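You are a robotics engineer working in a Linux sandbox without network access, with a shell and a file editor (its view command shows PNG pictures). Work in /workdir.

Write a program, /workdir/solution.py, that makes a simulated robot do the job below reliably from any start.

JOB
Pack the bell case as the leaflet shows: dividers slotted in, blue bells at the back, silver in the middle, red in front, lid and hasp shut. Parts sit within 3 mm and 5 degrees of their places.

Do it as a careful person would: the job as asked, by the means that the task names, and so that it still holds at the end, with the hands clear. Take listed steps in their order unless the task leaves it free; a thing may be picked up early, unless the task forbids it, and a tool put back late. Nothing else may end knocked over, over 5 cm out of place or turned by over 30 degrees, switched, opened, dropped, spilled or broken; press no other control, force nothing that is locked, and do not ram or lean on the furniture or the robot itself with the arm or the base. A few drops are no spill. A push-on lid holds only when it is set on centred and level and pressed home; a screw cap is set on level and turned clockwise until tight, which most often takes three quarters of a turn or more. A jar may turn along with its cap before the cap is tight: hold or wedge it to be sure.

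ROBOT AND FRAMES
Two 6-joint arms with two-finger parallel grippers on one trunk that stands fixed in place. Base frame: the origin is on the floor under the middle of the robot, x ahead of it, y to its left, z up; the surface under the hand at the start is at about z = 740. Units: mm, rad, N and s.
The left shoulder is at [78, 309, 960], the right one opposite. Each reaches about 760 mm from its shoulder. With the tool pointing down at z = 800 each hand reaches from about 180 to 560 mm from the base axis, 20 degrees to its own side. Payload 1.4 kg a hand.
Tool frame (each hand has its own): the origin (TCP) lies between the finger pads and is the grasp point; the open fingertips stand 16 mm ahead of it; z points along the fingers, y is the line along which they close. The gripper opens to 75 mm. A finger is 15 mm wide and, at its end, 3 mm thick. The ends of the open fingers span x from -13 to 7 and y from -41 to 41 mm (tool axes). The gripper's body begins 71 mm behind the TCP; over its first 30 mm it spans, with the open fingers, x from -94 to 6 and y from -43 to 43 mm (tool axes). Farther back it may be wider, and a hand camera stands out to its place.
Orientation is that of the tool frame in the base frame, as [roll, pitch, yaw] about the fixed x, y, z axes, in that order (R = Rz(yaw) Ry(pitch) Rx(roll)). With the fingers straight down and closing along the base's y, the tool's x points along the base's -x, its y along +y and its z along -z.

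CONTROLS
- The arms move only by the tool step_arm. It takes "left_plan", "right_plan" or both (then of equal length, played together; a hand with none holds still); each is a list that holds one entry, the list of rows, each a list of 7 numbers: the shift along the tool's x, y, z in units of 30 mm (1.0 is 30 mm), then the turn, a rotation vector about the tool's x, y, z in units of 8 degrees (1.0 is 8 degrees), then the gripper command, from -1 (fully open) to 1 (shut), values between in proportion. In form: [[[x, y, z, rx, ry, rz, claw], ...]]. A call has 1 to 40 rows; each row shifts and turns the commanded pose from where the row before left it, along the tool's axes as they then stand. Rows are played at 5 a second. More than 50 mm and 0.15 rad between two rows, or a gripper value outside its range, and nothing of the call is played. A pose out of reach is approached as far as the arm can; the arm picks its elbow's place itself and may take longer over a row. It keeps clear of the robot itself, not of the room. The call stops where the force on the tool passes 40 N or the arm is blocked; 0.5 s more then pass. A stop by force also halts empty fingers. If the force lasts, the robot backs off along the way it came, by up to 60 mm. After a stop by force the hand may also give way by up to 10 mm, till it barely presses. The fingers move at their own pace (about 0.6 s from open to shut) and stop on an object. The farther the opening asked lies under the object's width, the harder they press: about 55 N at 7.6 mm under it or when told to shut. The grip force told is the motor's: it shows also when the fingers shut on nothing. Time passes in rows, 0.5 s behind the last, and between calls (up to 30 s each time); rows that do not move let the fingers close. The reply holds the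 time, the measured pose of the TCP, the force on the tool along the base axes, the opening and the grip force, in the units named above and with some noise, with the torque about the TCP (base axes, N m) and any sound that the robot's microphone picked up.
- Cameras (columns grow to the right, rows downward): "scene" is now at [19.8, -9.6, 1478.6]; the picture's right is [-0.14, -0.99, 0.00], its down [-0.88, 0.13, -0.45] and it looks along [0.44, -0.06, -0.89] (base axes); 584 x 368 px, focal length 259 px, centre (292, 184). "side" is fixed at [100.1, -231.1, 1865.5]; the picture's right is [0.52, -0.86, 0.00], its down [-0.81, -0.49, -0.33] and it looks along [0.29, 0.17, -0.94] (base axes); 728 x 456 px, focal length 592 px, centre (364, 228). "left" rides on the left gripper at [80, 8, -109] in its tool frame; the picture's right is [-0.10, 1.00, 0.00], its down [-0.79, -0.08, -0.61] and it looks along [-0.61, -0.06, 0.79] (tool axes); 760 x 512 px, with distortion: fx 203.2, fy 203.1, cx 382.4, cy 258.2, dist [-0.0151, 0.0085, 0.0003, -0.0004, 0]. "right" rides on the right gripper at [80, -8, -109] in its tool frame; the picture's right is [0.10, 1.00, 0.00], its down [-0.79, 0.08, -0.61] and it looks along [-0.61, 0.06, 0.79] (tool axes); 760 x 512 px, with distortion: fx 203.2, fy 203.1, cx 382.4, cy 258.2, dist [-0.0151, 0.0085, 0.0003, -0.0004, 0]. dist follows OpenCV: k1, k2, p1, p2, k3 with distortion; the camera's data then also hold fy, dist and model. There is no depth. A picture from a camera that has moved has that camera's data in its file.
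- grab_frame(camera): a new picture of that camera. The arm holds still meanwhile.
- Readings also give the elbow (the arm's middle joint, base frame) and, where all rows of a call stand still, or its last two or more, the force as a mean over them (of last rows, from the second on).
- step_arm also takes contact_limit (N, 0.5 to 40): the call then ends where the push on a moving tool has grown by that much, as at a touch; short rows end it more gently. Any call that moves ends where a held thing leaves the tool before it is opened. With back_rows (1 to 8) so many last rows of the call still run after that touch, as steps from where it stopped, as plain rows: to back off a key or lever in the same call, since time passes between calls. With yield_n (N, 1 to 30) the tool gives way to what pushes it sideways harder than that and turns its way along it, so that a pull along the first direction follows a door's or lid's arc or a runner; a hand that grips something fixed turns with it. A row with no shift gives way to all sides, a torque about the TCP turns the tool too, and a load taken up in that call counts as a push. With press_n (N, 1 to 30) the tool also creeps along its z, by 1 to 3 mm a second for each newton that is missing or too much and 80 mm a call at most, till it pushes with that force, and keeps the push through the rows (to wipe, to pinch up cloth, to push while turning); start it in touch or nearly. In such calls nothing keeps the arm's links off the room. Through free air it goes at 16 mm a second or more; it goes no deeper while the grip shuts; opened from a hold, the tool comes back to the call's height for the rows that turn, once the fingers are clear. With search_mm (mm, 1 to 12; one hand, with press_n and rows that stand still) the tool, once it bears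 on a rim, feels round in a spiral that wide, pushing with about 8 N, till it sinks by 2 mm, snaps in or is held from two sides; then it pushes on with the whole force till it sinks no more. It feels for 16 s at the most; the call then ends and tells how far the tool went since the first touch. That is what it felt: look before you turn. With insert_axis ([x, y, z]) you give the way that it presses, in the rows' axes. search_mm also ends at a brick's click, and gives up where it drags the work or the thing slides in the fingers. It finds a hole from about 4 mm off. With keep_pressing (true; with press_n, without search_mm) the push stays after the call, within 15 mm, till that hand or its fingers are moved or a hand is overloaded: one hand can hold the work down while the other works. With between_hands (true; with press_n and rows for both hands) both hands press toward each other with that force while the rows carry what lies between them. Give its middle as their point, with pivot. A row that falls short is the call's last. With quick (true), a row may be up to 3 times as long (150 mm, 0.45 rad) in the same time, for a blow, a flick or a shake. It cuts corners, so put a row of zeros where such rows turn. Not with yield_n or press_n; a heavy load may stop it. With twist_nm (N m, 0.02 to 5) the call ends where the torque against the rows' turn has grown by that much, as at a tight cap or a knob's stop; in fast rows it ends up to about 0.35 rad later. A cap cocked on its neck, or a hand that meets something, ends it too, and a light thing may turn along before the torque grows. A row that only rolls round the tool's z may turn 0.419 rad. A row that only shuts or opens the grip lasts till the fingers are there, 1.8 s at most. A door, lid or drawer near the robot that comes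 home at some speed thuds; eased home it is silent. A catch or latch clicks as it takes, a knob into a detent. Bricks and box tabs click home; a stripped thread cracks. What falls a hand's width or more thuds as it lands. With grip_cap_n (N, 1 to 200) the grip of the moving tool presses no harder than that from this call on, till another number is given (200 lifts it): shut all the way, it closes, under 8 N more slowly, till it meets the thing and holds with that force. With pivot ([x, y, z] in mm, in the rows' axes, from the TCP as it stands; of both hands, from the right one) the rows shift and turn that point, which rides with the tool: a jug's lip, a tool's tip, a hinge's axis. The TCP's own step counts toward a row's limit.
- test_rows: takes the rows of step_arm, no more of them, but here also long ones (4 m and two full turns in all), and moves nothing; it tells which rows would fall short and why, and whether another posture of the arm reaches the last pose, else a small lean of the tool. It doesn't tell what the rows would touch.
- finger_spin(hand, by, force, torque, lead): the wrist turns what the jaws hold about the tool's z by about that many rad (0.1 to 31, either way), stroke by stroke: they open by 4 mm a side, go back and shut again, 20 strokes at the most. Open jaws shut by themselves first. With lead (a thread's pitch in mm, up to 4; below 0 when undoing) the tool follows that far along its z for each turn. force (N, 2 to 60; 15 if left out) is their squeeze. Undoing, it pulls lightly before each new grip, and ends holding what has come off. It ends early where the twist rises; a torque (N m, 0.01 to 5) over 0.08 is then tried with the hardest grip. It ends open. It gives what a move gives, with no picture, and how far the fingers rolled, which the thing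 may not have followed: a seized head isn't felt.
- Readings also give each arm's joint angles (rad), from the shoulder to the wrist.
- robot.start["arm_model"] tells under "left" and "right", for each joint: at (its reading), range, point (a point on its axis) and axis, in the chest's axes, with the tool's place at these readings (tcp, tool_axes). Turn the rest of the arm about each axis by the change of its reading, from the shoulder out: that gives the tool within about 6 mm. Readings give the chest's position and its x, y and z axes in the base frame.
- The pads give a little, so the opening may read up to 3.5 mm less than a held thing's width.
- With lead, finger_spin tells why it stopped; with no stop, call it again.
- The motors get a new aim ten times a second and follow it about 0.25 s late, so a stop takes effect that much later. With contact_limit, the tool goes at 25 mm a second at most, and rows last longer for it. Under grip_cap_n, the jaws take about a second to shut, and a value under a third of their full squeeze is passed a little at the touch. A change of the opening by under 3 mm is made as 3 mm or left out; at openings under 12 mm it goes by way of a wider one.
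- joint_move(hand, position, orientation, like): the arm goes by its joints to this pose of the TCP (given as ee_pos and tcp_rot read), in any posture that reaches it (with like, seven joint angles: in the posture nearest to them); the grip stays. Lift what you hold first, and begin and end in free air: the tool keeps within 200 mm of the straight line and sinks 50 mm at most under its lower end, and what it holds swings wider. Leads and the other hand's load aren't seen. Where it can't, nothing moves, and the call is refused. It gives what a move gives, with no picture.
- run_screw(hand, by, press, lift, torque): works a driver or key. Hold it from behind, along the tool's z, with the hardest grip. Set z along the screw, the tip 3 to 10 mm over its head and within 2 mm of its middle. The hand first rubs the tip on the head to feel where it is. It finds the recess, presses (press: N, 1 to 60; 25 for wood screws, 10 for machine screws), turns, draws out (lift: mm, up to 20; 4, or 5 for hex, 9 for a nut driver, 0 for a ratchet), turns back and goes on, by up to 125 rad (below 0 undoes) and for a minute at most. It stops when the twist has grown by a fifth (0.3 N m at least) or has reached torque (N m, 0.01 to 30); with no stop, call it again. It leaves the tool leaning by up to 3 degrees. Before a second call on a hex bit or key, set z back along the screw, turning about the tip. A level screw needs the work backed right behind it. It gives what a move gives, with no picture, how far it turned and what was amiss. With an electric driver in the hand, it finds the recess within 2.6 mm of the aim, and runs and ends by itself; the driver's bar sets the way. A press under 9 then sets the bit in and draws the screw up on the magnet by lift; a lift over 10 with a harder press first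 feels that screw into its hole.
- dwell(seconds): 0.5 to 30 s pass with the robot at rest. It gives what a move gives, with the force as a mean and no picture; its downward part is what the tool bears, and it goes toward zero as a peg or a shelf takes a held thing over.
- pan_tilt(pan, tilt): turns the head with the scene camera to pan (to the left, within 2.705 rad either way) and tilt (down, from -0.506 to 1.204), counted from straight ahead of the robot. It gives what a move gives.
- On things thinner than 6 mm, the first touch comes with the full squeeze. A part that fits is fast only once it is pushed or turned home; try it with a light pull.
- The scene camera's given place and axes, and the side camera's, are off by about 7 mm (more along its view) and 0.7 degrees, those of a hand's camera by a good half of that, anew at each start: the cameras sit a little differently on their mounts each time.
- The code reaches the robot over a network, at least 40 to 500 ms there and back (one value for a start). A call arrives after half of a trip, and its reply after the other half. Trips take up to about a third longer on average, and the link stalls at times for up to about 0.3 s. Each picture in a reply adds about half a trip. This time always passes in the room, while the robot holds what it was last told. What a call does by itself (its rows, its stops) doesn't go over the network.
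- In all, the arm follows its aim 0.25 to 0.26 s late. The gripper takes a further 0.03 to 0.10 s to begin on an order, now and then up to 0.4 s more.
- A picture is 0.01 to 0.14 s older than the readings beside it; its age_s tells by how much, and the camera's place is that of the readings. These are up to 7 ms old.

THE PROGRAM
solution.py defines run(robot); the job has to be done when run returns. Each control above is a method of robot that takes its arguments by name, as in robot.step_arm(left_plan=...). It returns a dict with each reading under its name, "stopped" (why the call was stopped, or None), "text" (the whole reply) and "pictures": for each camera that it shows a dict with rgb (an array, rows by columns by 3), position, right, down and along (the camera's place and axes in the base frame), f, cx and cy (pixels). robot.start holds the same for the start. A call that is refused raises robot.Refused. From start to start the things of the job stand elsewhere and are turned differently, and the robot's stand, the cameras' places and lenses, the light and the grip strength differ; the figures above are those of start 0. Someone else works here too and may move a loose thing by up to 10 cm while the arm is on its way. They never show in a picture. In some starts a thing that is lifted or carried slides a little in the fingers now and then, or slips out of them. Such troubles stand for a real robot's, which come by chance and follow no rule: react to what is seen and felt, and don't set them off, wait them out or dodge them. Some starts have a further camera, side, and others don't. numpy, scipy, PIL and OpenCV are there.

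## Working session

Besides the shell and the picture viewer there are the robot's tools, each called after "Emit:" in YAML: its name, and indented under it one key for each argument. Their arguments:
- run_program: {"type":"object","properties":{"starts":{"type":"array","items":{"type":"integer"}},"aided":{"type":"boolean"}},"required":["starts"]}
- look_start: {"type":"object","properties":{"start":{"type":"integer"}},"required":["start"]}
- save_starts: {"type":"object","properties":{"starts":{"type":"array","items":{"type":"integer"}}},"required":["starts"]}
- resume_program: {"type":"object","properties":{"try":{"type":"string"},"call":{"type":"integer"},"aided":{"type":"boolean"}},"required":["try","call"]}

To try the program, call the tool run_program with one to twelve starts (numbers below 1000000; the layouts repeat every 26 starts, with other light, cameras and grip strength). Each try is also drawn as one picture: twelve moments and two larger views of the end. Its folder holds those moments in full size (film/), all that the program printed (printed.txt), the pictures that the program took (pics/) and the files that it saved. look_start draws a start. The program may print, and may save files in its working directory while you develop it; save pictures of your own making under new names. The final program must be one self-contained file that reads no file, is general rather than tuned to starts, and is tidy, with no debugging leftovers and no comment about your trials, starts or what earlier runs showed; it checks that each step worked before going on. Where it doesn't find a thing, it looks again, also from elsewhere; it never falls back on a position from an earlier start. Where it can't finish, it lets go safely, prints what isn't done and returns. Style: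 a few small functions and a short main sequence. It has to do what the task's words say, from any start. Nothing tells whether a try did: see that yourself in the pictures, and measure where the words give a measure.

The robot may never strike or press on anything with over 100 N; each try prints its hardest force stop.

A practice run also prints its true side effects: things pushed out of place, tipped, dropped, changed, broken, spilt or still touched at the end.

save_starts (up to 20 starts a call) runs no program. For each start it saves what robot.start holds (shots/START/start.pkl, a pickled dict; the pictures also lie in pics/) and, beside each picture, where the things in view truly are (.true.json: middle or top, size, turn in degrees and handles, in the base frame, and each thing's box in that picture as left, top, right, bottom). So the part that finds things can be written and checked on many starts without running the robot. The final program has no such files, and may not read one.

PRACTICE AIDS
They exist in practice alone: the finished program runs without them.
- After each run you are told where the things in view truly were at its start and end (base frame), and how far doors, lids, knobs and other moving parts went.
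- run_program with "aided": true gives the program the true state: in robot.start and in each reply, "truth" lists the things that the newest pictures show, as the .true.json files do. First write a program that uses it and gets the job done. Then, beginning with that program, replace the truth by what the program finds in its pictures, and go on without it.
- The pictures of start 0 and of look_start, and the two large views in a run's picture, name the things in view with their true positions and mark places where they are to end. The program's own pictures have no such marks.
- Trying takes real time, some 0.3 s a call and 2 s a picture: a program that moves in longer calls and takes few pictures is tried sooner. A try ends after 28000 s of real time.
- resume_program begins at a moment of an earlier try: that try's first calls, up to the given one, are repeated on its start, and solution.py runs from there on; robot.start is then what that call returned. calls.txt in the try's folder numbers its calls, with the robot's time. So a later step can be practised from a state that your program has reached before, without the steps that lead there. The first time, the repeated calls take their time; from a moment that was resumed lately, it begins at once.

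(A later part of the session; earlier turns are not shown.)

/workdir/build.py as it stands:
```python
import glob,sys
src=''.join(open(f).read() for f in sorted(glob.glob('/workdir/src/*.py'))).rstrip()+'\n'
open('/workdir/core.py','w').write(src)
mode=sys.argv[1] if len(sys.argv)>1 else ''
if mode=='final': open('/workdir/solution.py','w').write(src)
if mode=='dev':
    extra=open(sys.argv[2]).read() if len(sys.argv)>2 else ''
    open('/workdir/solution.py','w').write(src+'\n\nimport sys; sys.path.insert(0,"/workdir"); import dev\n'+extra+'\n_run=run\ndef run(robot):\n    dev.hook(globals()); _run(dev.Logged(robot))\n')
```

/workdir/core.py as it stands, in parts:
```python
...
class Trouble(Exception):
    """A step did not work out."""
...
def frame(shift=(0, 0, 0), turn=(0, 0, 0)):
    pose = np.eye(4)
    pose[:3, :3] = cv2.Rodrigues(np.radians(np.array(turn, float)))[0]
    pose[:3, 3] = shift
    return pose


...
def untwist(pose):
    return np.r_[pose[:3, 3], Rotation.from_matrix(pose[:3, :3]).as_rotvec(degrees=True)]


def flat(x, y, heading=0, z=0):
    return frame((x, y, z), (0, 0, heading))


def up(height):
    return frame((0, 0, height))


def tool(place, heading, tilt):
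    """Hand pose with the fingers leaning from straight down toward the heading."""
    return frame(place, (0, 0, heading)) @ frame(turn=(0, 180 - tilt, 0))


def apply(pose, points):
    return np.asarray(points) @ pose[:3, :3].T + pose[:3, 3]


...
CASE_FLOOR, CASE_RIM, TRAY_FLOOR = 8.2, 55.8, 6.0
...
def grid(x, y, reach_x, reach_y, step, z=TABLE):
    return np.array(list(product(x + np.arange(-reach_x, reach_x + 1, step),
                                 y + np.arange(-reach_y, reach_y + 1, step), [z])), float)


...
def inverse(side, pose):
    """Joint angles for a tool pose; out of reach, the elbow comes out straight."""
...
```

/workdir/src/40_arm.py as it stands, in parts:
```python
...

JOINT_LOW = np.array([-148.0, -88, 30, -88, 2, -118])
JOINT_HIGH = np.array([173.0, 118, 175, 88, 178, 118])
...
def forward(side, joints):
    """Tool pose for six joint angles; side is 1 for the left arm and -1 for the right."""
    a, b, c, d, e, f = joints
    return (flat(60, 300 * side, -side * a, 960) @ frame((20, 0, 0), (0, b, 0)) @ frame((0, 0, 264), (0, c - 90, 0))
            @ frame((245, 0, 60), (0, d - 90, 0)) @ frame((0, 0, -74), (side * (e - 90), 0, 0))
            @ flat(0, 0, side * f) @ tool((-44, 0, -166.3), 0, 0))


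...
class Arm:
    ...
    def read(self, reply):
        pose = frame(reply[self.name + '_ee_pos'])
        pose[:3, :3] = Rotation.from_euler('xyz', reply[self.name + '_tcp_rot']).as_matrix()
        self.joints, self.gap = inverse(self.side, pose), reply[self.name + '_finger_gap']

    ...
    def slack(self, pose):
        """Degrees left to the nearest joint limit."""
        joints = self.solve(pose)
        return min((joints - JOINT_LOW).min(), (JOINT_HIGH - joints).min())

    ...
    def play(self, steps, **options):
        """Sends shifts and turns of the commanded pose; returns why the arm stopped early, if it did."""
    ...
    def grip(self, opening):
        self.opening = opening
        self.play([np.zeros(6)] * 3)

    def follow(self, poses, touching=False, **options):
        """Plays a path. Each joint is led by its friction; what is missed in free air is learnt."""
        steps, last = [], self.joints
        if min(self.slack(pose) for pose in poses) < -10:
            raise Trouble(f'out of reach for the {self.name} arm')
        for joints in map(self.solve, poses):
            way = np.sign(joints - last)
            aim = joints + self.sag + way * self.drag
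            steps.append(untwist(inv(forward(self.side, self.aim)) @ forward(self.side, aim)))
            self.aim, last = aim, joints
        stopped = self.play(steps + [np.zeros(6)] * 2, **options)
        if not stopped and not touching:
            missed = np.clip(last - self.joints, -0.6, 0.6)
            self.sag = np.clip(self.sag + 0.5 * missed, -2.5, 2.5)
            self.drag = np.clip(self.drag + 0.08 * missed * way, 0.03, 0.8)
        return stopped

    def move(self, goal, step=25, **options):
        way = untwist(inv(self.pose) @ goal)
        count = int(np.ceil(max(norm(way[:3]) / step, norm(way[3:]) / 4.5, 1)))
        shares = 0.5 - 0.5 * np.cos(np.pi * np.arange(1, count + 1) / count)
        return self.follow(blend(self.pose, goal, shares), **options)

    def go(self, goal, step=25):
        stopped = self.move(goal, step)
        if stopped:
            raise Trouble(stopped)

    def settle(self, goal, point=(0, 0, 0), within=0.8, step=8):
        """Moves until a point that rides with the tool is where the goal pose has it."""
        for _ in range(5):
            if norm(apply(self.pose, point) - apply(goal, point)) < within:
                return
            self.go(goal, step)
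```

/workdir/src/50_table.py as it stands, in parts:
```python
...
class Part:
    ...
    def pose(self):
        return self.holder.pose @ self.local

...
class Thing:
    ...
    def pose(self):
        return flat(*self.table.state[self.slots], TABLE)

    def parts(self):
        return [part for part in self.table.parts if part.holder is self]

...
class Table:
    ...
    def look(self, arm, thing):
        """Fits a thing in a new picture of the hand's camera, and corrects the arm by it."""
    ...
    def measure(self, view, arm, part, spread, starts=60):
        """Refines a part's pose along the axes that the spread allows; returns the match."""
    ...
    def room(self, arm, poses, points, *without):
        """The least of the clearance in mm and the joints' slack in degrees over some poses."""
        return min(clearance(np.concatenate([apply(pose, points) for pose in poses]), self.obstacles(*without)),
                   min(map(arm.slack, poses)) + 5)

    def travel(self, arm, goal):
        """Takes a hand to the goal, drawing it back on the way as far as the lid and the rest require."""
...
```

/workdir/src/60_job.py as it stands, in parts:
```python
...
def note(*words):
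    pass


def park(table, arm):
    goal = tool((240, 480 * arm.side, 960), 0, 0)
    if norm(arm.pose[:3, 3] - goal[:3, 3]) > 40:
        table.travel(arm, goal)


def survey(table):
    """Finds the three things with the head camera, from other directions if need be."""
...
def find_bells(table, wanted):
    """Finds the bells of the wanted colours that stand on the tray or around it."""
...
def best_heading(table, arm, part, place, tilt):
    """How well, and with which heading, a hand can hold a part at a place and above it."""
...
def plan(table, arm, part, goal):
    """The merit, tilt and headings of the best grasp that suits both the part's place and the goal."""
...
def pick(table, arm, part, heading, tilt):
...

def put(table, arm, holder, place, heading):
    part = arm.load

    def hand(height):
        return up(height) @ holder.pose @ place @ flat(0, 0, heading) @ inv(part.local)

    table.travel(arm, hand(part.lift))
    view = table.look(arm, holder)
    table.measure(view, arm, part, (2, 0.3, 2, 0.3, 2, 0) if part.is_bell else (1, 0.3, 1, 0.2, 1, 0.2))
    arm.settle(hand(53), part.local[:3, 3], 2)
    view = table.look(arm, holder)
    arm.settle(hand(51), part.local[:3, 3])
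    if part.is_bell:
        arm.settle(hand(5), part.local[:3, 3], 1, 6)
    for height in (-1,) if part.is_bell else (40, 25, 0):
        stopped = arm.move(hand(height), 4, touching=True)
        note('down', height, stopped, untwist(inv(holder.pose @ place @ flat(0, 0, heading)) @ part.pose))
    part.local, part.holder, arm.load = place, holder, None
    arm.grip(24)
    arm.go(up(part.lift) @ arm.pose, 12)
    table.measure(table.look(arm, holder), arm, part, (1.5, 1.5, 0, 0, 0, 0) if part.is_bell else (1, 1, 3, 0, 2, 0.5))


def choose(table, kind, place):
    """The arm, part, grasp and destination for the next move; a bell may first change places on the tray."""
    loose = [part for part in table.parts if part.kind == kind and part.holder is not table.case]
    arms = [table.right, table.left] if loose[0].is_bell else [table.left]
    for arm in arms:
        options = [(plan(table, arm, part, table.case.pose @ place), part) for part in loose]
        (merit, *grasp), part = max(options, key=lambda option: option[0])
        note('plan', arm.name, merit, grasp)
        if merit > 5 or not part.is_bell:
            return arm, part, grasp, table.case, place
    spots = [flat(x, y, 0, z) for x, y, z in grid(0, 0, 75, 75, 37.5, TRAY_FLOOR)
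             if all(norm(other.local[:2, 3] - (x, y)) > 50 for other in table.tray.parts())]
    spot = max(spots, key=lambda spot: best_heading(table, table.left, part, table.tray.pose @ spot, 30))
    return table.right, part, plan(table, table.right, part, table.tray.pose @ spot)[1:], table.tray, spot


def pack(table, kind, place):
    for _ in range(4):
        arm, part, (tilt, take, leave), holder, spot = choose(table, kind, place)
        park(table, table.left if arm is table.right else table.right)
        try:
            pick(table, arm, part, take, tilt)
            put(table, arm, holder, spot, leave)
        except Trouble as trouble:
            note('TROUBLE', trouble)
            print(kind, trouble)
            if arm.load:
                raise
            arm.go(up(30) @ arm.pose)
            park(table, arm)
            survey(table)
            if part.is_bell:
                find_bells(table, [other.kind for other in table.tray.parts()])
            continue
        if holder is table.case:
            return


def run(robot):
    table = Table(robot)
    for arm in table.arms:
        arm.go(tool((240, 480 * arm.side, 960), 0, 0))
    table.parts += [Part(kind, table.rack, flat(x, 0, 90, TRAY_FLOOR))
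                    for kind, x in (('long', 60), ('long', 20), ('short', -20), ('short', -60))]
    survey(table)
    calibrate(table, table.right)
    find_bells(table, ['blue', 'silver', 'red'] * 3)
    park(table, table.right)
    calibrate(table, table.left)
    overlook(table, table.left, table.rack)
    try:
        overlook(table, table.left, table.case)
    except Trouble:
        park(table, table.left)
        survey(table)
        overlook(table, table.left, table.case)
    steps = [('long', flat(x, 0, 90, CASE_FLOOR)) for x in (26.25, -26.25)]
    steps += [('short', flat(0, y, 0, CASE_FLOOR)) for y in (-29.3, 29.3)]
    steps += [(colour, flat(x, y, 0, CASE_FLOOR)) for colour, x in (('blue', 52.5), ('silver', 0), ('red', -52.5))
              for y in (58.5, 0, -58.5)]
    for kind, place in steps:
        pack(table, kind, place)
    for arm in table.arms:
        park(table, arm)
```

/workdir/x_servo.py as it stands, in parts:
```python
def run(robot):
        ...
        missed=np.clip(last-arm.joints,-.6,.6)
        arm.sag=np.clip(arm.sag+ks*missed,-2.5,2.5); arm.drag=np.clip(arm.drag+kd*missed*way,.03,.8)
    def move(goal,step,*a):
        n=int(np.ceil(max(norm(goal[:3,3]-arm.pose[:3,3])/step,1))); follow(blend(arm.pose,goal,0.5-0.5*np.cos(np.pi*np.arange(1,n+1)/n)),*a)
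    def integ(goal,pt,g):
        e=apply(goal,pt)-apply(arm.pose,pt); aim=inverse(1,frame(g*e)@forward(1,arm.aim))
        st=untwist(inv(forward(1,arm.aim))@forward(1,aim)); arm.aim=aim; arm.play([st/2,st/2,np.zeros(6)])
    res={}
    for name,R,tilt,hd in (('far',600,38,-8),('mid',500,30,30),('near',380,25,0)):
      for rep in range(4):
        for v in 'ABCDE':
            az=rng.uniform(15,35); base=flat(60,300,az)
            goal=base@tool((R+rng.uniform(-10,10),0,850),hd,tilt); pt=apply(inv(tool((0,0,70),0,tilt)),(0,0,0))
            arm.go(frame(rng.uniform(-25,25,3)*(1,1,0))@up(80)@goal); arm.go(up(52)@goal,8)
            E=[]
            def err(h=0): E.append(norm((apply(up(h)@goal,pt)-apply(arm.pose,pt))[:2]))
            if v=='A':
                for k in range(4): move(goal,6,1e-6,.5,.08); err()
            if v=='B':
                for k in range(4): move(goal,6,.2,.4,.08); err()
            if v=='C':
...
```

Emit:
run_program:
  starts: [0]
  aided: true

```text
start 0: the program crashed; ended at 12 s after 6 calls; force stops 0; side effects: none; picture: runs/013_start0/film.png
truly, at the start (base frame, mm): bell case middle [443.0, 59.0, 768.0], turned -86.0 degrees; long divider middle [447.0, 333.0, 767.0], turned -101.0 degrees; short divider middle [368.0, 349.0, 767.0], turned -101.0 degrees; long divider middle [407.0, 341.0, 767.0], turned -101.0 degrees; short divider middle [329.0, 357.0, 767.0], turned -101.0 degrees; blue souvenir bell middle [463.0, -222.0, 788.0], turned 93.0 degrees; blue souvenir bell middle [317.0, -305.0, 788.0], turned 93.0 degrees; blue souvenir bell middle [383.0, -151.0, 788.0], turned 93.0 degrees; silver souvenir bell middle [309.0, -156.0, 788.0], turned 93.0 degrees; silver souvenir bell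 middle [467.0, -297.0, 788.0], turned 93.0 degrees; silver souvenir bell middle [388.0, -226.0, 788.0], turned 93.0 degrees; red souvenir bell middle [403.0, -311.0, 788.0], turned -112.0 degrees; red souvenir bell middle [458.0, -147.0, 788.0], turned 93.0 degrees; red souvenir bell middle [313.0, -231.0, 788.0], turned 93.0 degrees; divider tray middle [388.0, 345.0, 753.0], turned -101.0 degrees; souvenir bell tray middle [388.0, -226.0, 747.0], turned -87.0 degrees
truly, at the end (base frame, mm): bell case middle [443.0, 59.0, 768.0], turned -86.0 degrees; long divider middle [447.0, 333.0, 767.0], turned -101.0 degrees; short divider middle [368.0, 349.0, 767.0], turned -101.0 degrees; long divider middle [407.0, 341.0, 767.0], turned -101.0 degrees; short divider middle [329.0, 357.0, 767.0], turned -101.0 degrees; blue souvenir bell middle [463.0, -222.0, 788.0], turned 93.0 degrees; blue souvenir bell middle [317.0, -305.0, 788.0], turned 93.0 degrees; blue souvenir bell middle [383.0, -151.0, 788.0], turned 93.0 degrees; silver souvenir bell middle [309.0, -156.0, 788.0], turned 93.0 degrees; silver souvenir bell middle [467.0, -297.0, 788.0], turned 93.0 degrees; silver souvenir bell middle [388.0, -226.0, 788.0], turned 93.0 degrees; red souvenir bell middle [403.0, -311.0, 788.0], turned -112.0 degrees; red souvenir bell middle [458.0, -147.0, 788.0], turned 93.0 degrees; red souvenir bell middle [313.0, -231.0, 788.0], turned 93.0 degrees; divider tray middle [388.0, 345.0, 753.0], turned -101.0 degrees; souvenir bell tray middle [388.0, -226.0, 747.0], turned -87.0 degrees
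Traceback (most recent call last):
  File "solution.py", line 917, in run
    dev.hook(globals()); _run(dev.Logged(robot))
                         ~~~~^^^^^^^^^^^^^^^^^^^
  File "solution.py", line 892, in run
    arm.go(frame(rng.uniform(-25,25,3)*(1,1,0))@up(80)@goal); arm.go(up(52)@goal,8)
    ~~~~~~^^^^^^^^^^^^^^^^^^^^^^^^^^^^^^^^^^^^^^^^^^^^^^^^^^
  File "solution.py", line 478, in go
    stopped = self.move(goal, step)
  File "solution.py", line 475, in move
    return self.follow(blend(self.pose, goal, shares), **options)
           ~~~~~~~~~~~^^^^^^^^^^^^^^^^^^^^^^^^^^^^^^^^^^^^^^^^^^^
  File "solution.py", line 458, in follow
    raise Trouble(f'out of reach for the {self.name} arm')
<run_path>.Trouble: out of reach for the left arm
```

```bash
cd /workdir && python3 -c "
from core import *
np.set_printoptions(suppress=True,precision=0)
for R in (560,580,600,612):
  for z in (830,870,930): print(R,z,inverse(1,flat(60,300,20)@tool((R,0,z),-8,38)))
"; sed -i "s/('far',600,38,-8)/('far',570,38,-8)/; s/0,850),hd/0,840),hd/; s/@up(80)@goal/@up(62)@goal/; s/uniform(-25,25,3)/uniform(-12,12,3)/" x_servo.py; python3 build.py dev x_servo.py
```

```text
560 830 [-21.  47.  78.  17.  84.  -7.]
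560 870 [-21.  44.  74.  24.  84.  -7.]
560 930 [-21.  42.  64.  36.  84.  -7.]
580 830 [-21.  52.  70.  21.  84.  -7.]
580 870 [-21.  49.  65.  28.  84.  -7.]
580 930 [-21.  48.  54.  41.  84.  -7.]
600 830 [-21.  57.  59.  26.  84.  -7.]
600 870 [-21.  55.  54.  33.  84.  -7.]
600 930 [-21.  56.  39.  47.  84.  -7.]
612 830 [-21.  61.  52.  29.  84.  -7.]
612 870 [-21.  60.  46.  37.  84.  -7.]
612 930 [-21.  65.  22.  56.  84.  -7.]
```

Emit:
run_program:
  starts: [0]
  aided: true

```text
start 0: the program ran to its end; ended at 590 s after 360 calls; force stops 0; side effects: none; picture: runs/014_start0/film.png
truly, at the start (base frame, mm): bell case middle [443.0, 59.0, 768.0], turned -86.0 degrees; long divider middle [447.0, 333.0, 767.0], turned -101.0 degrees; short divider middle [368.0, 349.0, 767.0], turned -101.0 degrees; long divider middle [407.0, 341.0, 767.0], turned -101.0 degrees; short divider middle [329.0, 357.0, 767.0], turned -101.0 degrees; blue souvenir bell middle [463.0, -222.0, 788.0], turned 93.0 degrees; blue souvenir bell middle [317.0, -305.0, 788.0], turned 93.0 degrees; blue souvenir bell middle [383.0, -151.0, 788.0], turned 93.0 degrees; silver souvenir bell middle [309.0, -156.0, 788.0], turned 93.0 degrees; silver souvenir bell middle [467.0, -297.0, 788.0], turned 93.0 degrees; silver souvenir bell middle [388.0, -226.0, 788.0], turned 93.0 degrees; red souvenir bell middle [403.0, -311.0, 788.0], turned -112.0 degrees; red souvenir bell middle [458.0, -147.0, 788.0], turned 93.0 degrees; red souvenir bell middle [313.0, -231.0, 788.0], turned 93.0 degrees; divider tray middle [388.0, 345.0, 753.0], turned -101.0 degrees; souvenir bell tray middle [388.0, -226.0, 747.0], turned -87.0 degrees
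truly, at the end (base frame, mm): bell case middle [443.0, 59.0, 768.0], turned -86.0 degrees; long divider middle [447.0, 333.0, 767.0], turned -101.0 degrees; short divider middle [368.0, 349.0, 767.0], turned -101.0 degrees; long divider middle [407.0, 341.0, 767.0], turned -101.0 degrees; short divider middle [329.0, 357.0, 767.0], turned -101.0 degrees; blue souvenir bell middle [463.0, -222.0, 788.0], turned 93.0 degrees; blue souvenir bell middle [317.0, -305.0, 788.0], turned 93.0 degrees; blue souvenir bell middle [383.0, -151.0, 788.0], turned 93.0 degrees; silver souvenir bell middle [309.0, -156.0, 788.0], turned 93.0 degrees; silver souvenir bell middle [467.0, -297.0, 788.0], turned 93.0 degrees; silver souvenir bell middle [388.0, -226.0, 788.0], turned 93.0 degrees; red souvenir bell middle [403.0, -311.0, 788.0], turned -112.0 degrees; red souvenir bell middle [458.0, -147.0, 788.0], turned 93.0 degrees; red souvenir bell middle [313.0, -231.0, 788.0], turned 93.0 degrees; divider tray middle [388.0, 345.0, 753.0], turned -101.0 degrees; souvenir bell tray middle [388.0, -226.0, 747.0], turned -87.0 degrees
truly, parts that move: bell case lid turns from 0 (shut) to 100 (open) degrees: 100 at the start, 100 to 100 on the way, 100 at the end
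('far', 'A') [2.05 2.39 3.31 2.51] [2.4 3.5 6.2 4.3]
('far', 'B') [1.43 1.49 1.22 0.8 ] [1.9 2.3 2.2 1.4]
('far', 'C') [1.18 0.94 1.16 0.72] [1.8 1.7 1.9 0.9]
('far', 'D') [1.22 0.91 0.63 1.1 ] [1.4 1.5 0.9 1.5]
('far', 'E') [0.86 0.65 0.82 0.69] [1.3 0.8 0.9 1.1]
('mid', 'A') [1.15 0.65 1.27 1.92] [1.5 0.8 1.7 3.5]
('mid', 'B') [2.39 1.89 1.24 1.4 ] [2.9 2.9 2.  2.2]
('mid', 'C') [1.14 0.86 1.35 0.92] [1.5 1.1 2.4 1.3]
('mid', 'D') [1.52 0.68 1.18 0.57] [2.3 1.  2.  0.8]
('mid', 'E') [1.2  1.33 0.68 0.78] [1.5 2.1 1.2 1. ]
('near', 'A') [2.08 1.62 2.04 1.46] [2.6 2.1 3.  2.6]
('near', 'B') [2.05 1.74 1.19 0.72] [2.6 2.4 1.5 1. ]
('near', 'C') [1.19 0.92 0.89 1.28] [1.9 1.5 1.2 1.5]
('near', 'D') [1.5  0.94 0.86 1.02] [1.8 1.1 1.3 1.5]
('near', 'E') [1.23 1.03 0.55 1.12] [1.9 1.7 0.7 1.8]
[0.16786392 0.37249241 0.21652442 0.1936006  0.18143939 0.20225445]
```

```bash
cd /workdir && python3 - <<'E'
p='src/40_arm.py'; s=open(p).read()
s=s.replace("JOINT_LOW = np.array([-148.0, -88, 30, -88, 2, -118])","JOINT_LOW = np.array([-148.0, -88, 38, -88, 2, -118])")
s=s.replace("""        steps, last = [], self.joints
        if min(self.slack(pose) for pose in poses) < -10:""","""        steps, last, way = [], self.joints, np.zeros(6)
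        if min(self.slack(pose) for pose in poses) < -15:""")
s=s.replace("way = np.sign(joints - last)","way = np.clip(way + (joints - last) / 0.2, -1, 1)")
s=s.replace("self.drag + 0.08 * missed * way","self.drag + 0.05 * missed * way")
a=s.index("    def settle(")
s=s[:a]+'''    def settle(self, goal, point=(0, 0, 0), within=0.8):
        """Nudges the command until a point that rides with the tool is where the goal pose has it."""
        for _ in range(9):
            error = apply(goal, point) - apply(self.pose, point)
            if norm(error * (1, 1, 0.5)) < within:
                return
            aim, count = forward(self.side, self.aim), int(norm(error) / 5) + 2
            self.aim = inverse(self.side, frame(0.75 * error) @ aim)
            stopped = self.play([np.r_[0.75 * error @ aim[:3, :3] / count, 0, 0, 0]] * count + [np.zeros(6)])
            if stopped:
                raise Trouble(stopped)


'''
open(p,'w').write(s)
p='src/50_table.py'; s=open(p).read()
s=s.replace("min(map(arm.slack, poses)) + 5)","min(map(arm.slack, poses)) + 2)")
open(p,'w').write(s)
p='src/60_job.py'; s=open(p).read()
a=s.index("def put("); b=s.index("def run(")
s=s[:a]+'''def put(table, arm, holder, place, heading):
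    part = arm.load

    def hand(height, along=0):
        return holder.pose @ place @ flat(along, 0, heading, height) @ inv(part.local)

    table.travel(arm, hand(part.lift))
    view = table.look(arm, holder)
    table.measure(view, arm, part, (2, 0.3, 2, 0.3, 2, 0) if part.is_bell else (1, 0.3, 1.5, 0.2, 1.5, 0.2))
    arm.go(hand(55), 10)
    view = table.look(arm, holder)
    if part.is_bell:
        table.measure(view, arm, part, (1, 0.3, 1, 0.3, 1, 0))
        arm.settle(hand(46), part.local[:3, 3], 2)
        arm.settle(hand(0.5), part.local[:3, 3])
    else:
        arm.settle(hand(49.5), part.local[:3, 3])
        for height, along in ((36, 0), (15, 0), (-3, 0), (-10, 3), (-10, -3), (-20, 6), (-20, -6)):
            stopped = arm.move(hand(height, along), 4, touching=True)
            error = untwist(inv(holder.pose @ place @ flat(0, 0, heading)) @ part.pose)
            note('down', height, stopped, error)
            if error[2] < 1.2:
                break
        arm.move(arm.pose, touching=True)
    note('at', untwist(inv(holder.pose @ place @ flat(0, 0, heading)) @ part.pose))
    part.local, part.holder, arm.load = place, holder, None
    arm.grip(24)
    arm.go(up(part.lift) @ arm.pose, 12)
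    table.measure(table.look(arm, holder), arm, part, (1.5, 1.5, 0, 0, 0, 0) if part.is_bell else (1, 1, 3, 0, 2, 0.5))


def choose(table, kind, place):
    """The arm, part, grasp and destination for the next move; a bell may first change places on the tray."""
    loose = [part for part in table.parts if part.kind == kind and part.holder is not table.case]
    for arm in [table.right, table.left] if loose[0].is_bell else [table.left]:
        options = [(plan(table, arm, part, table.case.pose @ place), part) for part in loose]
        (merit, *grasp), part = max(options, key=lambda option: option[0])
        note('plan', arm.name, merit, grasp)
        if merit > 6 or not part.is_bell:
            return arm, part, grasp, table.case, place
    spots = [flat(x, y, 0, z) for x, y, z in grid(0, 0, 75, 75, 37.5, TRAY_FLOOR)
             if all(norm(other.local[:2, 3] - (x, y)) > 50 for other in table.tray.parts())]
    spot = max(spots, key=lambda spot: best_heading(table, table.left, part, table.tray.pose @ spot, 30))
    return table.right, part, plan(table, table.right, part, table.tray.pose @ spot)[1:], table.tray, spot


def pack(table, kind, place):
    for _ in range(4):
        arm, part, (tilt, take, leave), holder, spot = choose(table, kind, place)
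        park(table, table.left if arm is table.right else table.right)
        try:
            pick(table, arm, part, take, tilt)
            try:
                put(table, arm, holder, spot, leave)
            except Trouble as trouble:
                if not arm.load or arm.gap < 0.7:
                    raise
                print(table.robot.n, kind, trouble)
                park(table, arm)
                survey(table)
                put(table, arm, holder, spot, leave)
        except Trouble as trouble:
            note('TROUBLE', trouble)
            print(table.robot.n, kind, trouble, arm.pose[:3, 3].round())
            if arm.load and arm.gap < 0.7:
                part.holder, arm.load = table.tray, None
                if not part.is_bell:
                    table.robot.dwell(seconds=2)
                    raise
            arm.opening = 26
            arm.go(up(30) @ arm.pose)
            park(table, arm)
            survey(table)
            if part.is_bell:
                find_bells(table, [other.kind for other in table.tray.parts()])
            continue
        if holder is table.case:
            return


'''+s[b:]
s=s.replace("""    for kind, place in steps:
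        pack(table, kind, place)
""","""    try:
        for kind, place in steps:
            pack(table, kind, place)
    except Trouble as trouble:
        print('not done:', trouble)
""")
s=s.replace("    except Trouble:\n        park(table, table.left)","    except Trouble as trouble:\n        print(table.robot.n, trouble)\n        park(table, table.left)")
open(p,'w').write(s)
E
python3 build.py dev
```

```text
(no output)
```

Emit:
run_program:
  starts: [0,4,10,24]
  aided: true

```text
start 0: the program ran to its end; ended at 426 s after 251 calls; force stops 0; side effects: none; picture: runs/015_start0/film.png
truly, at the start (base frame, mm): bell case middle [443.0, 59.0, 768.0], turned -86.0 degrees; long divider middle [447.0, 333.0, 767.0], turned -101.0 degrees; short divider middle [368.0, 349.0, 767.0], turned -101.0 degrees; long divider middle [407.0, 341.0, 767.0], turned -101.0 degrees; short divider middle [329.0, 357.0, 767.0], turned -101.0 degrees; blue souvenir bell middle [463.0, -222.0, 788.0], turned 93.0 degrees; blue souvenir bell middle [317.0, -305.0, 788.0], turned 93.0 degrees; blue souvenir bell middle [383.0, -151.0, 788.0], turned 93.0 degrees; silver souvenir bell middle [309.0, -156.0, 788.0], turned 93.0 degrees; silver souvenir bell middle [467.0, -297.0, 788.0], turned 93.0 degrees; silver souvenir bell middle [388.0, -226.0, 788.0], turned 93.0 degrees; red souvenir bell middle [403.0, -311.0, 788.0], turned -112.0 degrees; red souvenir bell middle [458.0, -147.0, 788.0], turned 93.0 degrees; red souvenir bell middle [313.0, -231.0, 788.0], turned 93.0 degrees; divider tray middle [388.0, 345.0, 753.0], turned -101.0 degrees; souvenir bell tray middle [388.0, -226.0, 747.0], turned -87.0 degrees
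truly, at the end (base frame, mm): bell case middle [443.0, 59.0, 768.0], turned -86.0 degrees; long divider middle [421.0, 58.0, 769.0], turned 94.0 degrees; short divider middle [449.0, 30.0, 769.0], turned -176.0 degrees; long divider middle [474.0, 61.0, 769.0], turned 94.0 degrees; short divider middle [445.0, 88.0, 769.0], turned -176.0 degrees; blue souvenir bell middle [409.0, -187.0, 759.0], turned 81.0 degrees; blue souvenir bell middle [501.0, 63.0, 790.0], turned 131.0 degrees; blue souvenir bell middle [498.0, 123.0, 790.0], turned 155.0 degrees; silver souvenir bell middle [309.0, -156.0, 788.0], turned 93.0 degrees; silver souvenir bell middle [467.0, -297.0, 788.0], turned 93.0 degrees; silver souvenir bell middle [388.0, -226.0, 788.0], turned 93.0 degrees; red souvenir bell middle [403.0, -311.0, 788.0], turned -112.0 degrees; red souvenir bell middle [458.0, -147.0, 788.0], turned 93.0 degrees; red souvenir bell middle [313.0, -231.0, 788.0], turned 93.0 degrees; divider tray middle [386.0, 345.0, 753.0], turned -101.0 degrees; souvenir bell tray middle [388.0, -226.0, 747.0], turned -87.0 degrees
truly, parts that move: bell case lid turns from 0 (shut) to 100 (open) degrees: 100 at the start, 100 to 100 on the way, 100 at the end; brass hasp turns from 0 (shut) to 100 (open) degrees: 80 at the start, 80 to 80 on the way, 80 at the end
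240 blue stopped in row 11 (right hand): the held thing left the tool; the commanded pose is now the measured one [ 353. -192.  928.]
not done: a blue bell was not found

start 4: the program ran to its end; ended at 741 s after 399 calls; force stops 0; side effects: none; picture: runs/015_start4/film.png
truly, at the start (base frame, mm): bell case middle [503.0, 170.0, 768.0], turned -83.0 degrees; long divider middle [515.0, 441.0, 767.0], turned -88.0 degrees; short divider middle [435.0, 438.0, 767.0], turned -88.0 degrees; long divider middle [475.0, 440.0, 767.0], turned -88.0 degrees; short divider middle [395.0, 437.0, 767.0], turned -88.0 degrees; blue souvenir bell middle [511.0, -118.0, 788.0], turned 86.0 degrees; blue souvenir bell middle [357.0, -183.0, 788.0], turned 86.0 degrees; blue souvenir bell middle [441.0, -38.0, 788.0], turned 86.0 degrees; silver souvenir bell middle [367.0, -33.0, 788.0], turned 86.0 degrees; silver souvenir bell middle [506.0, -193.0, 788.0], turned 86.0 degrees; silver souvenir bell middle [436.0, -113.0, 788.0], turned 86.0 degrees; red souvenir bell middle [431.0, -188.0, 788.0], turned 86.0 degrees; red souvenir bell middle [516.0, -43.0, 788.0], turned 86.0 degrees; red souvenir bell middle [362.0, -108.0, 788.0], turned 86.0 degrees; brass hasp middle [636.0, 188.0, 991.0], turned to 80.0 degrees (shut 0.0, open 100.0); bell case lid middle [640.0, 188.0, 877.0], turned to 100.0 degrees (shut 0.0, open 100.0)
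truly, at the end (base frame, mm): bell case middle [503.0, 170.0, 768.0], turned -82.0 degrees; long divider middle [481.0, 167.0, 769.0], turned -82.0 degrees; short divider middle [511.0, 142.0, 769.0], turned -173.0 degrees; long divider middle [533.0, 174.0, 769.0], turned 98.0 degrees; short divider middle [503.0, 200.0, 769.0], turned -173.0 degrees; blue souvenir bell middle [567.0, 120.0, 790.0], turned 134.0 degrees; blue souvenir bell middle [559.0, 177.0, 790.0], turned 158.0 degrees; blue souvenir bell middle [553.0, 236.0, 790.0], turned 146.0 degrees; silver souvenir bell middle [502.0, 228.0, 790.0], turned 111.0 degrees; silver souvenir bell middle [515.0, 114.0, 790.0], turned 160.0 degrees; silver souvenir bell middle [509.0, 171.0, 790.0], turned 109.0 degrees; red souvenir bell middle [464.0, 109.0, 790.0], turned 115.0 degrees; red souvenir bell middle [456.0, 165.0, 790.0], turned 98.0 degrees; red souvenir bell middle [448.0, 222.0, 790.0], turned 109.0 degrees; divider tray middle [452.0, 439.0, 753.0], turned -88.0 degrees
truly, parts that move: brass hasp turns from 0 (shut) to 100 (open) degrees: 80 at the start, 80 to 80 on the way, 80 at the end; bell case lid turns from 0 (shut) to 100 (open) degrees: 100 at the start, 100 to 100 on the way, 100 at the end

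start 10: the program ran to its end; ended at 627 s after 361 calls; force stops 0; side effects: none; picture: runs/015_start10/film.png
truly, at the start (base frame, mm): bell case middle [454.0, 16.0, 768.0], turned -82.0 degrees; long divider middle [518.0, 253.0, 767.0], turned -108.0 degrees; short divider middle [441.0, 277.0, 767.0], turned -108.0 degrees; long divider middle [480.0, 265.0, 767.0], turned -108.0 degrees; short divider middle [403.0, 289.0, 767.0], turned -108.0 degrees; blue souvenir bell middle [510.0, -290.0, 788.0], turned 90.0 degrees; blue souvenir bell middle [360.0, -365.0, 788.0], turned 90.0 degrees; blue souvenir bell middle [435.0, -215.0, 788.0], turned 90.0 degrees; silver souvenir bell middle [360.0, -215.0, 788.0], turned 90.0 degrees; silver souvenir bell middle [510.0, -365.0, 788.0], turned 90.0 degrees; silver souvenir bell middle [435.0, -290.0, 788.0], turned 90.0 degrees; red souvenir bell middle [435.0, -365.0, 788.0], turned 90.0 degrees; red souvenir bell middle [510.0, -215.0, 788.0], turned 90.0 degrees; red souvenir bell middle [360.0, -290.0, 788.0], turned 90.0 degrees; divider tray middle [460.0, 271.0, 753.0], turned -108.0 degrees; souvenir bell tray middle [435.0, -290.0, 747.0], turned -90.0 degrees
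truly, at the end (base frame, mm): bell case middle [455.0, 16.0, 768.0], turned -82.0 degrees; long divider middle [432.0, 14.0, 769.0], turned 98.0 degrees; short divider middle [463.0, -12.0, 769.0], turned -172.0 degrees; long divider middle [484.0, 21.0, 769.0], turned 98.0 degrees; short divider middle [455.0, 46.0, 769.0], turned -172.0 degrees; blue souvenir bell middle [520.0, -35.0, 790.0], turned 171.0 degrees; blue souvenir bell middle [512.0, 23.0, 790.0], turned 136.0 degrees; blue souvenir bell middle [503.0, 83.0, 790.0], turned 110.0 degrees; silver souvenir bell middle [452.0, 75.0, 790.0], turned 110.0 degrees; silver souvenir bell middle [466.0, -40.0, 790.0], turned 147.0 degrees; silver souvenir bell middle [460.0, 20.0, 790.0], turned 137.0 degrees; red souvenir bell middle [416.0, -48.0, 790.0], turned 146.0 degrees; red souvenir bell middle [407.0, 9.0, 790.0], turned 121.0 degrees; red souvenir bell middle [398.0, 68.0, 790.0], turned 122.0 degrees; souvenir bell tray middle [435.0, -290.0, 747.0], turned -90.0 degrees; divider tray middle [457.0, 273.0, 753.0], turned -107.0 degrees
truly, parts that move: bell case lid turns from 0 (shut) to 100 (open) degrees: 100 at the start, 100 to 100 on the way, 100 at the end; brass hasp turns from 0 (shut) to 100 (open) degrees: 80 at the start, 80 to 80 on the way, 80 at the end

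start 24: the program ran to its end; ended at 746 s after 377 calls; force stops 0; side effects: none; picture: runs/015_start24/film.png
truly, at the start (base frame, mm): bell case middle [396.0, 193.0, 768.0], turned -114.0 degrees; long divider middle [422.0, 440.0, 767.0], turned -103.0 degrees; short divider middle [344.0, 458.0, 767.0], turned -103.0 degrees; long divider middle [383.0, 449.0, 767.0], turned -103.0 degrees; short divider middle [305.0, 467.0, 767.0], turned -103.0 degrees; blue souvenir bell middle [421.0, -76.0, 788.0], turned 91.0 degrees; blue souvenir bell middle [272.0, -153.0, 788.0], turned 91.0 degrees; blue souvenir bell middle [344.0, -2.0, 788.0], turned 91.0 degrees; silver souvenir bell middle [269.0, -3.0, 788.0], turned 91.0 degrees; silver souvenir bell middle [422.0, -151.0, 788.0], turned 91.0 degrees; silver souvenir bell middle [346.0, -77.0, 788.0], turned 91.0 degrees; red souvenir bell middle [347.0, -152.0, 788.0], turned 91.0 degrees; red souvenir bell middle [419.0, -1.0, 788.0], turned 91.0 degrees; red souvenir bell middle [271.0, -78.0, 788.0], turned 91.0 degrees; brass hasp middle [519.0, 139.0, 991.0], turned to 80.0 degrees (shut 0.0, open 100.0); souvenir bell tray middle [346.0, -77.0, 747.0], turned -89.0 degrees
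truly, at the end (base frame, mm): bell case middle [397.0, 193.0, 768.0], turned -114.0 degrees; long divider middle [425.0, 181.0, 769.0], turned -114.0 degrees; short divider middle [389.0, 164.0, 769.0], turned 156.0 degrees; long divider middle [377.0, 202.0, 769.0], turned -114.0 degrees; short divider middle [412.0, 218.0, 769.0], turned 156.0 degrees; blue souvenir bell middle [429.0, 117.0, 790.0], turned 14.0 degrees; blue souvenir bell middle [448.0, 170.0, 790.0], turned 126.0 degrees; blue souvenir bell middle [474.0, 224.0, 790.0], turned 126.0 degrees; silver souvenir bell middle [428.0, 244.0, 790.0], turned 139.0 degrees; silver souvenir bell middle [379.0, 140.0, 790.0], turned 127.0 degrees; silver souvenir bell middle [402.0, 194.0, 790.0], turned 114.0 degrees; red souvenir bell middle [331.0, 158.0, 790.0], turned 83.0 degrees; red souvenir bell middle [378.0, 264.0, 790.0], turned 115.0 degrees; red souvenir bell middle [354.0, 213.0, 790.0], turned 79.0 degrees; divider tray middle [362.0, 453.0, 753.0], turned -103.0 degrees; brass hasp middle [520.0, 138.0, 991.0], turned to 80.0 degrees (shut 0.0, open 100.0)
truly, parts that move: brass hasp turns from 0 (shut) to 100 (open) degrees: 80 at the start, 80 to 80 on the way, 80 at the end; bell case lid turns from 0 (shut) to 100 (open) degrees: 100 at the start, 100 to 100 on the way, 100 at the end
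181 blue stopped in row 7 (right hand): the held thing left the tool; the commanded pose is now the measured one [412. -71. 887.]
```

```bash
cd /workdir; head -c 600 runs/015_start4/printed.txt; cat > ev.py <<'E'
"""placement errors from the truth in an aided log"""
import sys,dev,numpy as np,glob
from core import *
np.set_printoptions(suppress=True,linewidth=200,precision=1,floatmode='fixed')
def casepose(T):
    c=next(t for t in T if t['name']=='bell case'); return flat(*c['centre'][:2],c['yaw']+90,740)@frame((4,0,0))
def errors(T):
    C=casepose(T); out={}
    for t in T:
        q=apply(inv(C),t['centre'])
        if t['name'].endswith('souvenir bell') and abs(q[0])<80 and abs(q[1])<90:
            k=(int(round(q[0]/52.5)),int(round(q[1]/58.5))); out[k]=(t['name'][0],q[0]-52.5*k[0],q[1]-58.5*k[1],q[2]-50.2,t['tilt'])
    return out
if __name__=='__main__':
  for d in sum([sorted(glob.glob(a)) for a in sys.argv[1:]],[]):
    L=dev.read(d); E={}
    for n,k,r in L:
        if n=='grab_frame' and any(t['name']=='bell case' for t in r.get('truth',[])): E.update(errors(r['truth']))
    print(d,' '.join('%s(%.1f,%.1f)'%v[:3]+('' if abs(v[3])<1.2 and v[4]<2 else '!z%.0f t%.0f'%v[3:]) for k,v in sorted(E.items(),reverse=True)))
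E
python3 ev.py 'runs/015*'; for s in 4 10 24; do echo $s; grep -A2 " at " runs/015_start$s/notes.txt | grep -v "look\|^--" | cut -d' ' -f2- | paste - - | tail -9; done
```

```text
runs/015_start0 b(2.8,1.5) b(1.6,-0.1)
runs/015_start10 b(0.4,1.2) b(0.9,-1.0) b(0.8,-1.0) s(1.2,0.3) s(1.5,3.3) s(-0.9,1.5) r(-0.7,0.9) r(-0.0,-0.3) r(1.0,0.6)
runs/015_start24 b(1.2,1.1) b(-0.6,-0.3) b(3.6,2.1) s(3.6,0.7) s(0.2,2.9) s(1.1,2.8) r(2.3,-1.4) r(1.1,0.8) r(2.4,-0.3)
runs/015_start4 b(2.2,-0.1) b(-0.1,-0.9) b(-0.1,0.1) s(3.1,-0.9) s(2.1,0.2) s(0.1,1.4) r(1.3,0.6) r(1.3,1.6) r(1.4,3.5)
4
at [-0.3 -0.2 -0.0 -0.0 -0.2  0.2]	measure blue 0.73 [-0.7 -2.7  0.0  0.0  0.0  0.0]
at [-0.1 -0.1  1.1  0.1  0.2  0.3]	measure blue 0.71 [ 1.0 -0.2  0.0  0.0  0.0  0.0]
at [ 1.0  0.7  2.1  0.2 -0.2  0.5]	measure silver 0.49 [ 3.2 -1.7  0.0  0.0  0.0  0.0]
at [ 0.5  0.2  1.7 -0.2  0.3  0.1]	measure silver 0.55 [ 2.4 -0.4  0.0  0.0  0.0  0.0]
at [ 2.0 -0.0  1.4 -0.3 -1.1  0.1]	measure silver 0.48 [1.2 1.3 0.0 0.0 0.0 0.0]
at [-0.2  0.2  1.0 -0.2  0.6  0.1]	measure silver 0.65 [1.1 0.6 0.0 0.0 0.0 0.0]
at [ 0.0 -0.0  1.6 -0.1  0.4 -0.0]	measure red 0.55 [ 2.2 -1.0  0.0  0.0  0.0  0.0]
at [ 0.4  0.0  1.3  0.2 -0.1  0.0]	measure red 0.63 [ 2.1 -0.0  0.0  0.0  0.0  0.0]
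at [ 0.9 -0.2  1.6  0.2 -0.5  0.1]	measure red 0.51 [2.4 2.7 0.0 0.0 0.0 0.0]
10
at [-0.0 -0.2  1.0 -0.1 -0.1  0.2]	measure blue 0.55 [1.9 1.7 0.0 0.0 0.0 0.0]
at [-0.3 -0.1  1.5 -0.4  0.1  0.4]	measure blue 0.62 [ 2.8 -0.5  0.0  0.0  0.0  0.0]
at [-0.3 -0.2  1.7 -0.2  0.5  0.4]	measure blue 0.67 [ 3.1 -0.8  0.0  0.0  0.0  0.0]
at [ 0.1 -0.3  1.1  0.3  0.1 -0.1]	measure silver 0.67 [2.1 0.2 0.0 0.0 0.0 0.0]
at [ 3.9 -1.1  3.0 -0.3 -3.4 -0.1]	measure silver 0.53 [2.5 3.6 0.0 0.0 0.0 0.0]
at [-0.3  0.1  2.0  0.1  0.1  0.2]	measure silver 0.46 [1.3 1.6 0.0 0.0 0.0 0.0]
at [-0.4 -0.2 -0.2  0.4  1.0 -0.0]	measure red 0.62 [1.1 1.0 0.0 0.0 0.0 0.0]
at [-0.3 -0.5  1.6 -0.2  0.3 -0.2]	measure red 0.52 [1.5 0.4 0.0 0.0 0.0 0.0]
at [ 1.0 -0.1  0.7 -0.3 -0.0  0.4]	measure red 0.53 [2.6 1.3 0.0 0.0 0.0 0.0]
24
at [ 0.8 -0.2  1.7  0.5 -0.4  0.6]	measure blue 0.62 [2.8 1.7 0.0 0.0 0.0 0.0]
at [-0.5  0.1  1.2  0.3  0.5  0.1]	measure blue 0.60 [1.1 0.2 0.0 0.0 0.0 0.0]
at [ 0.8  0.9  2.8  0.4 -0.6  0.5]	measure blue 0.48 [4.7 2.2 0.0 0.0 0.0 0.0]
at [ 4.2 -0.3  2.4 -0.3 -1.9  0.2]	measure silver 0.30 [-0.9 -0.2  0.0  0.0  0.0  0.0]
at [ 0.5 -0.4  1.1  0.0 -0.4  0.4]	measure silver 0.44 [0.5 2.3 0.0 0.0 0.0 0.0]
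at [ 0.4 -0.2  1.8  0.4 -0.7 -0.1]	measure silver 0.49 [1.5 3.0 0.0 0.0 0.0 0.0]
at [ 2.7 -0.8  1.6  0.4 -1.2  0.0]	measure red 0.52 [ 3.9 -0.9  0.0  0.0  0.0  0.0]
at [-0.1  0.4  1.6 -0.2  1.1  0.1]	measure red 0.46 [1.8 2.6 0.0 0.0 0.0 0.0]
at [-0.1 -0.6  1.2  0.2  0.2  0.4]	measure red 0.45 [3.1 1.3 0.0 0.0 0.0 0.0]
```

```bash
cd /workdir && grep -n "" runs/015_start10/notes.txt | sed -n '/plan right/,$p' | sed -n '40,75p' | cut -d: -f2
```

```text
201 measure blue 0.68 [-0.3  0.0 -0.0 -0.1 -0.1  0.0]
207 at [-0.3 -0.2  1.7 -0.2  0.5  0.4]
210 look right case 0.54 [ 0.3 -1.1  0.4 -0.4 -0.1 -0.1] 4.49
210 measure blue 0.67 [ 3.1 -0.8  0.0  0.0  0.0  0.0]
210 plan right 10.56 [38.0 12.0 24.0]
210 travel right 1 27.46 15
212 look right tray 0.59 [-4.1  4.2  1.9  0.1  0.3 -0.2] 20.82
212 measure silver 0.59 [-1.1 -0.3  0.0  0.0  0.0  0.0]
214 measure silver 0.53 [-0.4  2.0 -0.1  0.0  0.0  0.0]
218 grip 10.90 [-0.6  0.3  0.7 -0.1 -0.5  0.1]
219 travel right 1 12.00 10.00
221 look right case 0.53 [-0.9  2.0 -2.3 -0.4 -0.4  0.3] 19.69
221 measure silver 0.59 [ 0.3 -0.0 -1.3 -0.2  0.0  0.0]
223 look right case 0.53 [-1.3  0.2 -0.8 -0.0 -0.3  0.6] 9.77
223 measure silver 0.59 [-0.1  0.0 -0.2  0.0  0.0  0.0]
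227 at [ 0.1 -0.3  1.1  0.3  0.1 -0.1]
230 look right case 0.54 [-0.7  0.4 -2.7 -0.5 -0.3  0.3] 17.29
230 measure silver 0.67 [2.1 0.2 0.0 0.0 0.0 0.0]
230 plan right 11.29 [30.0  0.0 36.0]
230 travel right 1 31.67 15
232 look right tray 0.63 [ 1.4 -2.5  1.7  0.3  0.5 -0.3] 18.10
232 measure silver 0.53 [-0.0 -0.1  0.0  0.0  0.0  0.0]
234 measure silver 0.54 [-0.3  2.2 -0.0  0.0  0.0  0.0]
242 grip 11.30 [-0.9 -0.3  0.2  0.2 -0.4 -0.3]
243 travel right 1 11.81 10.00
245 look right case 0.57 [ 0.1  1.8 -0.1 -0.4 -0.5 -0.2] 10.18
245 measure silver 0.54 [-0.3 -0.1  1.9 -0.1 -1.9  0.0]
247 look right case 0.59 [-0.1  2.1  0.3 -0.4 -0.2 -0.1] 8.61
247 measure silver 0.53 [-0.1  0.1 -0.6  0.1 -0.3  0.0]
257 at [ 3.9 -1.1  3.0 -0.3 -3.4 -0.1]
260 look right case 0.58 [ 0.2  0.5 -0.5 -0.2 -0.4  0.0] 3.91
260 measure silver 0.53 [2.5 3.6 0.0 0.0 0.0 0.0]
260 plan right 11.17 [ 30.0 -12.0  36.0]
260 travel right 1 20.66 15
262 look right tray 0.59 [ 2.9 -2.6  2.7  0.7  0.4 -0.3] 41.21
262 measure silver 0.42 [-0.2  0.2  0.0  0.0  0.0  0.0]
```

```bash
cd /workdir && python3 ov.py runs/015_start10 210,214,221,223 230,30,530,270 3
```

```text
(no output)
```

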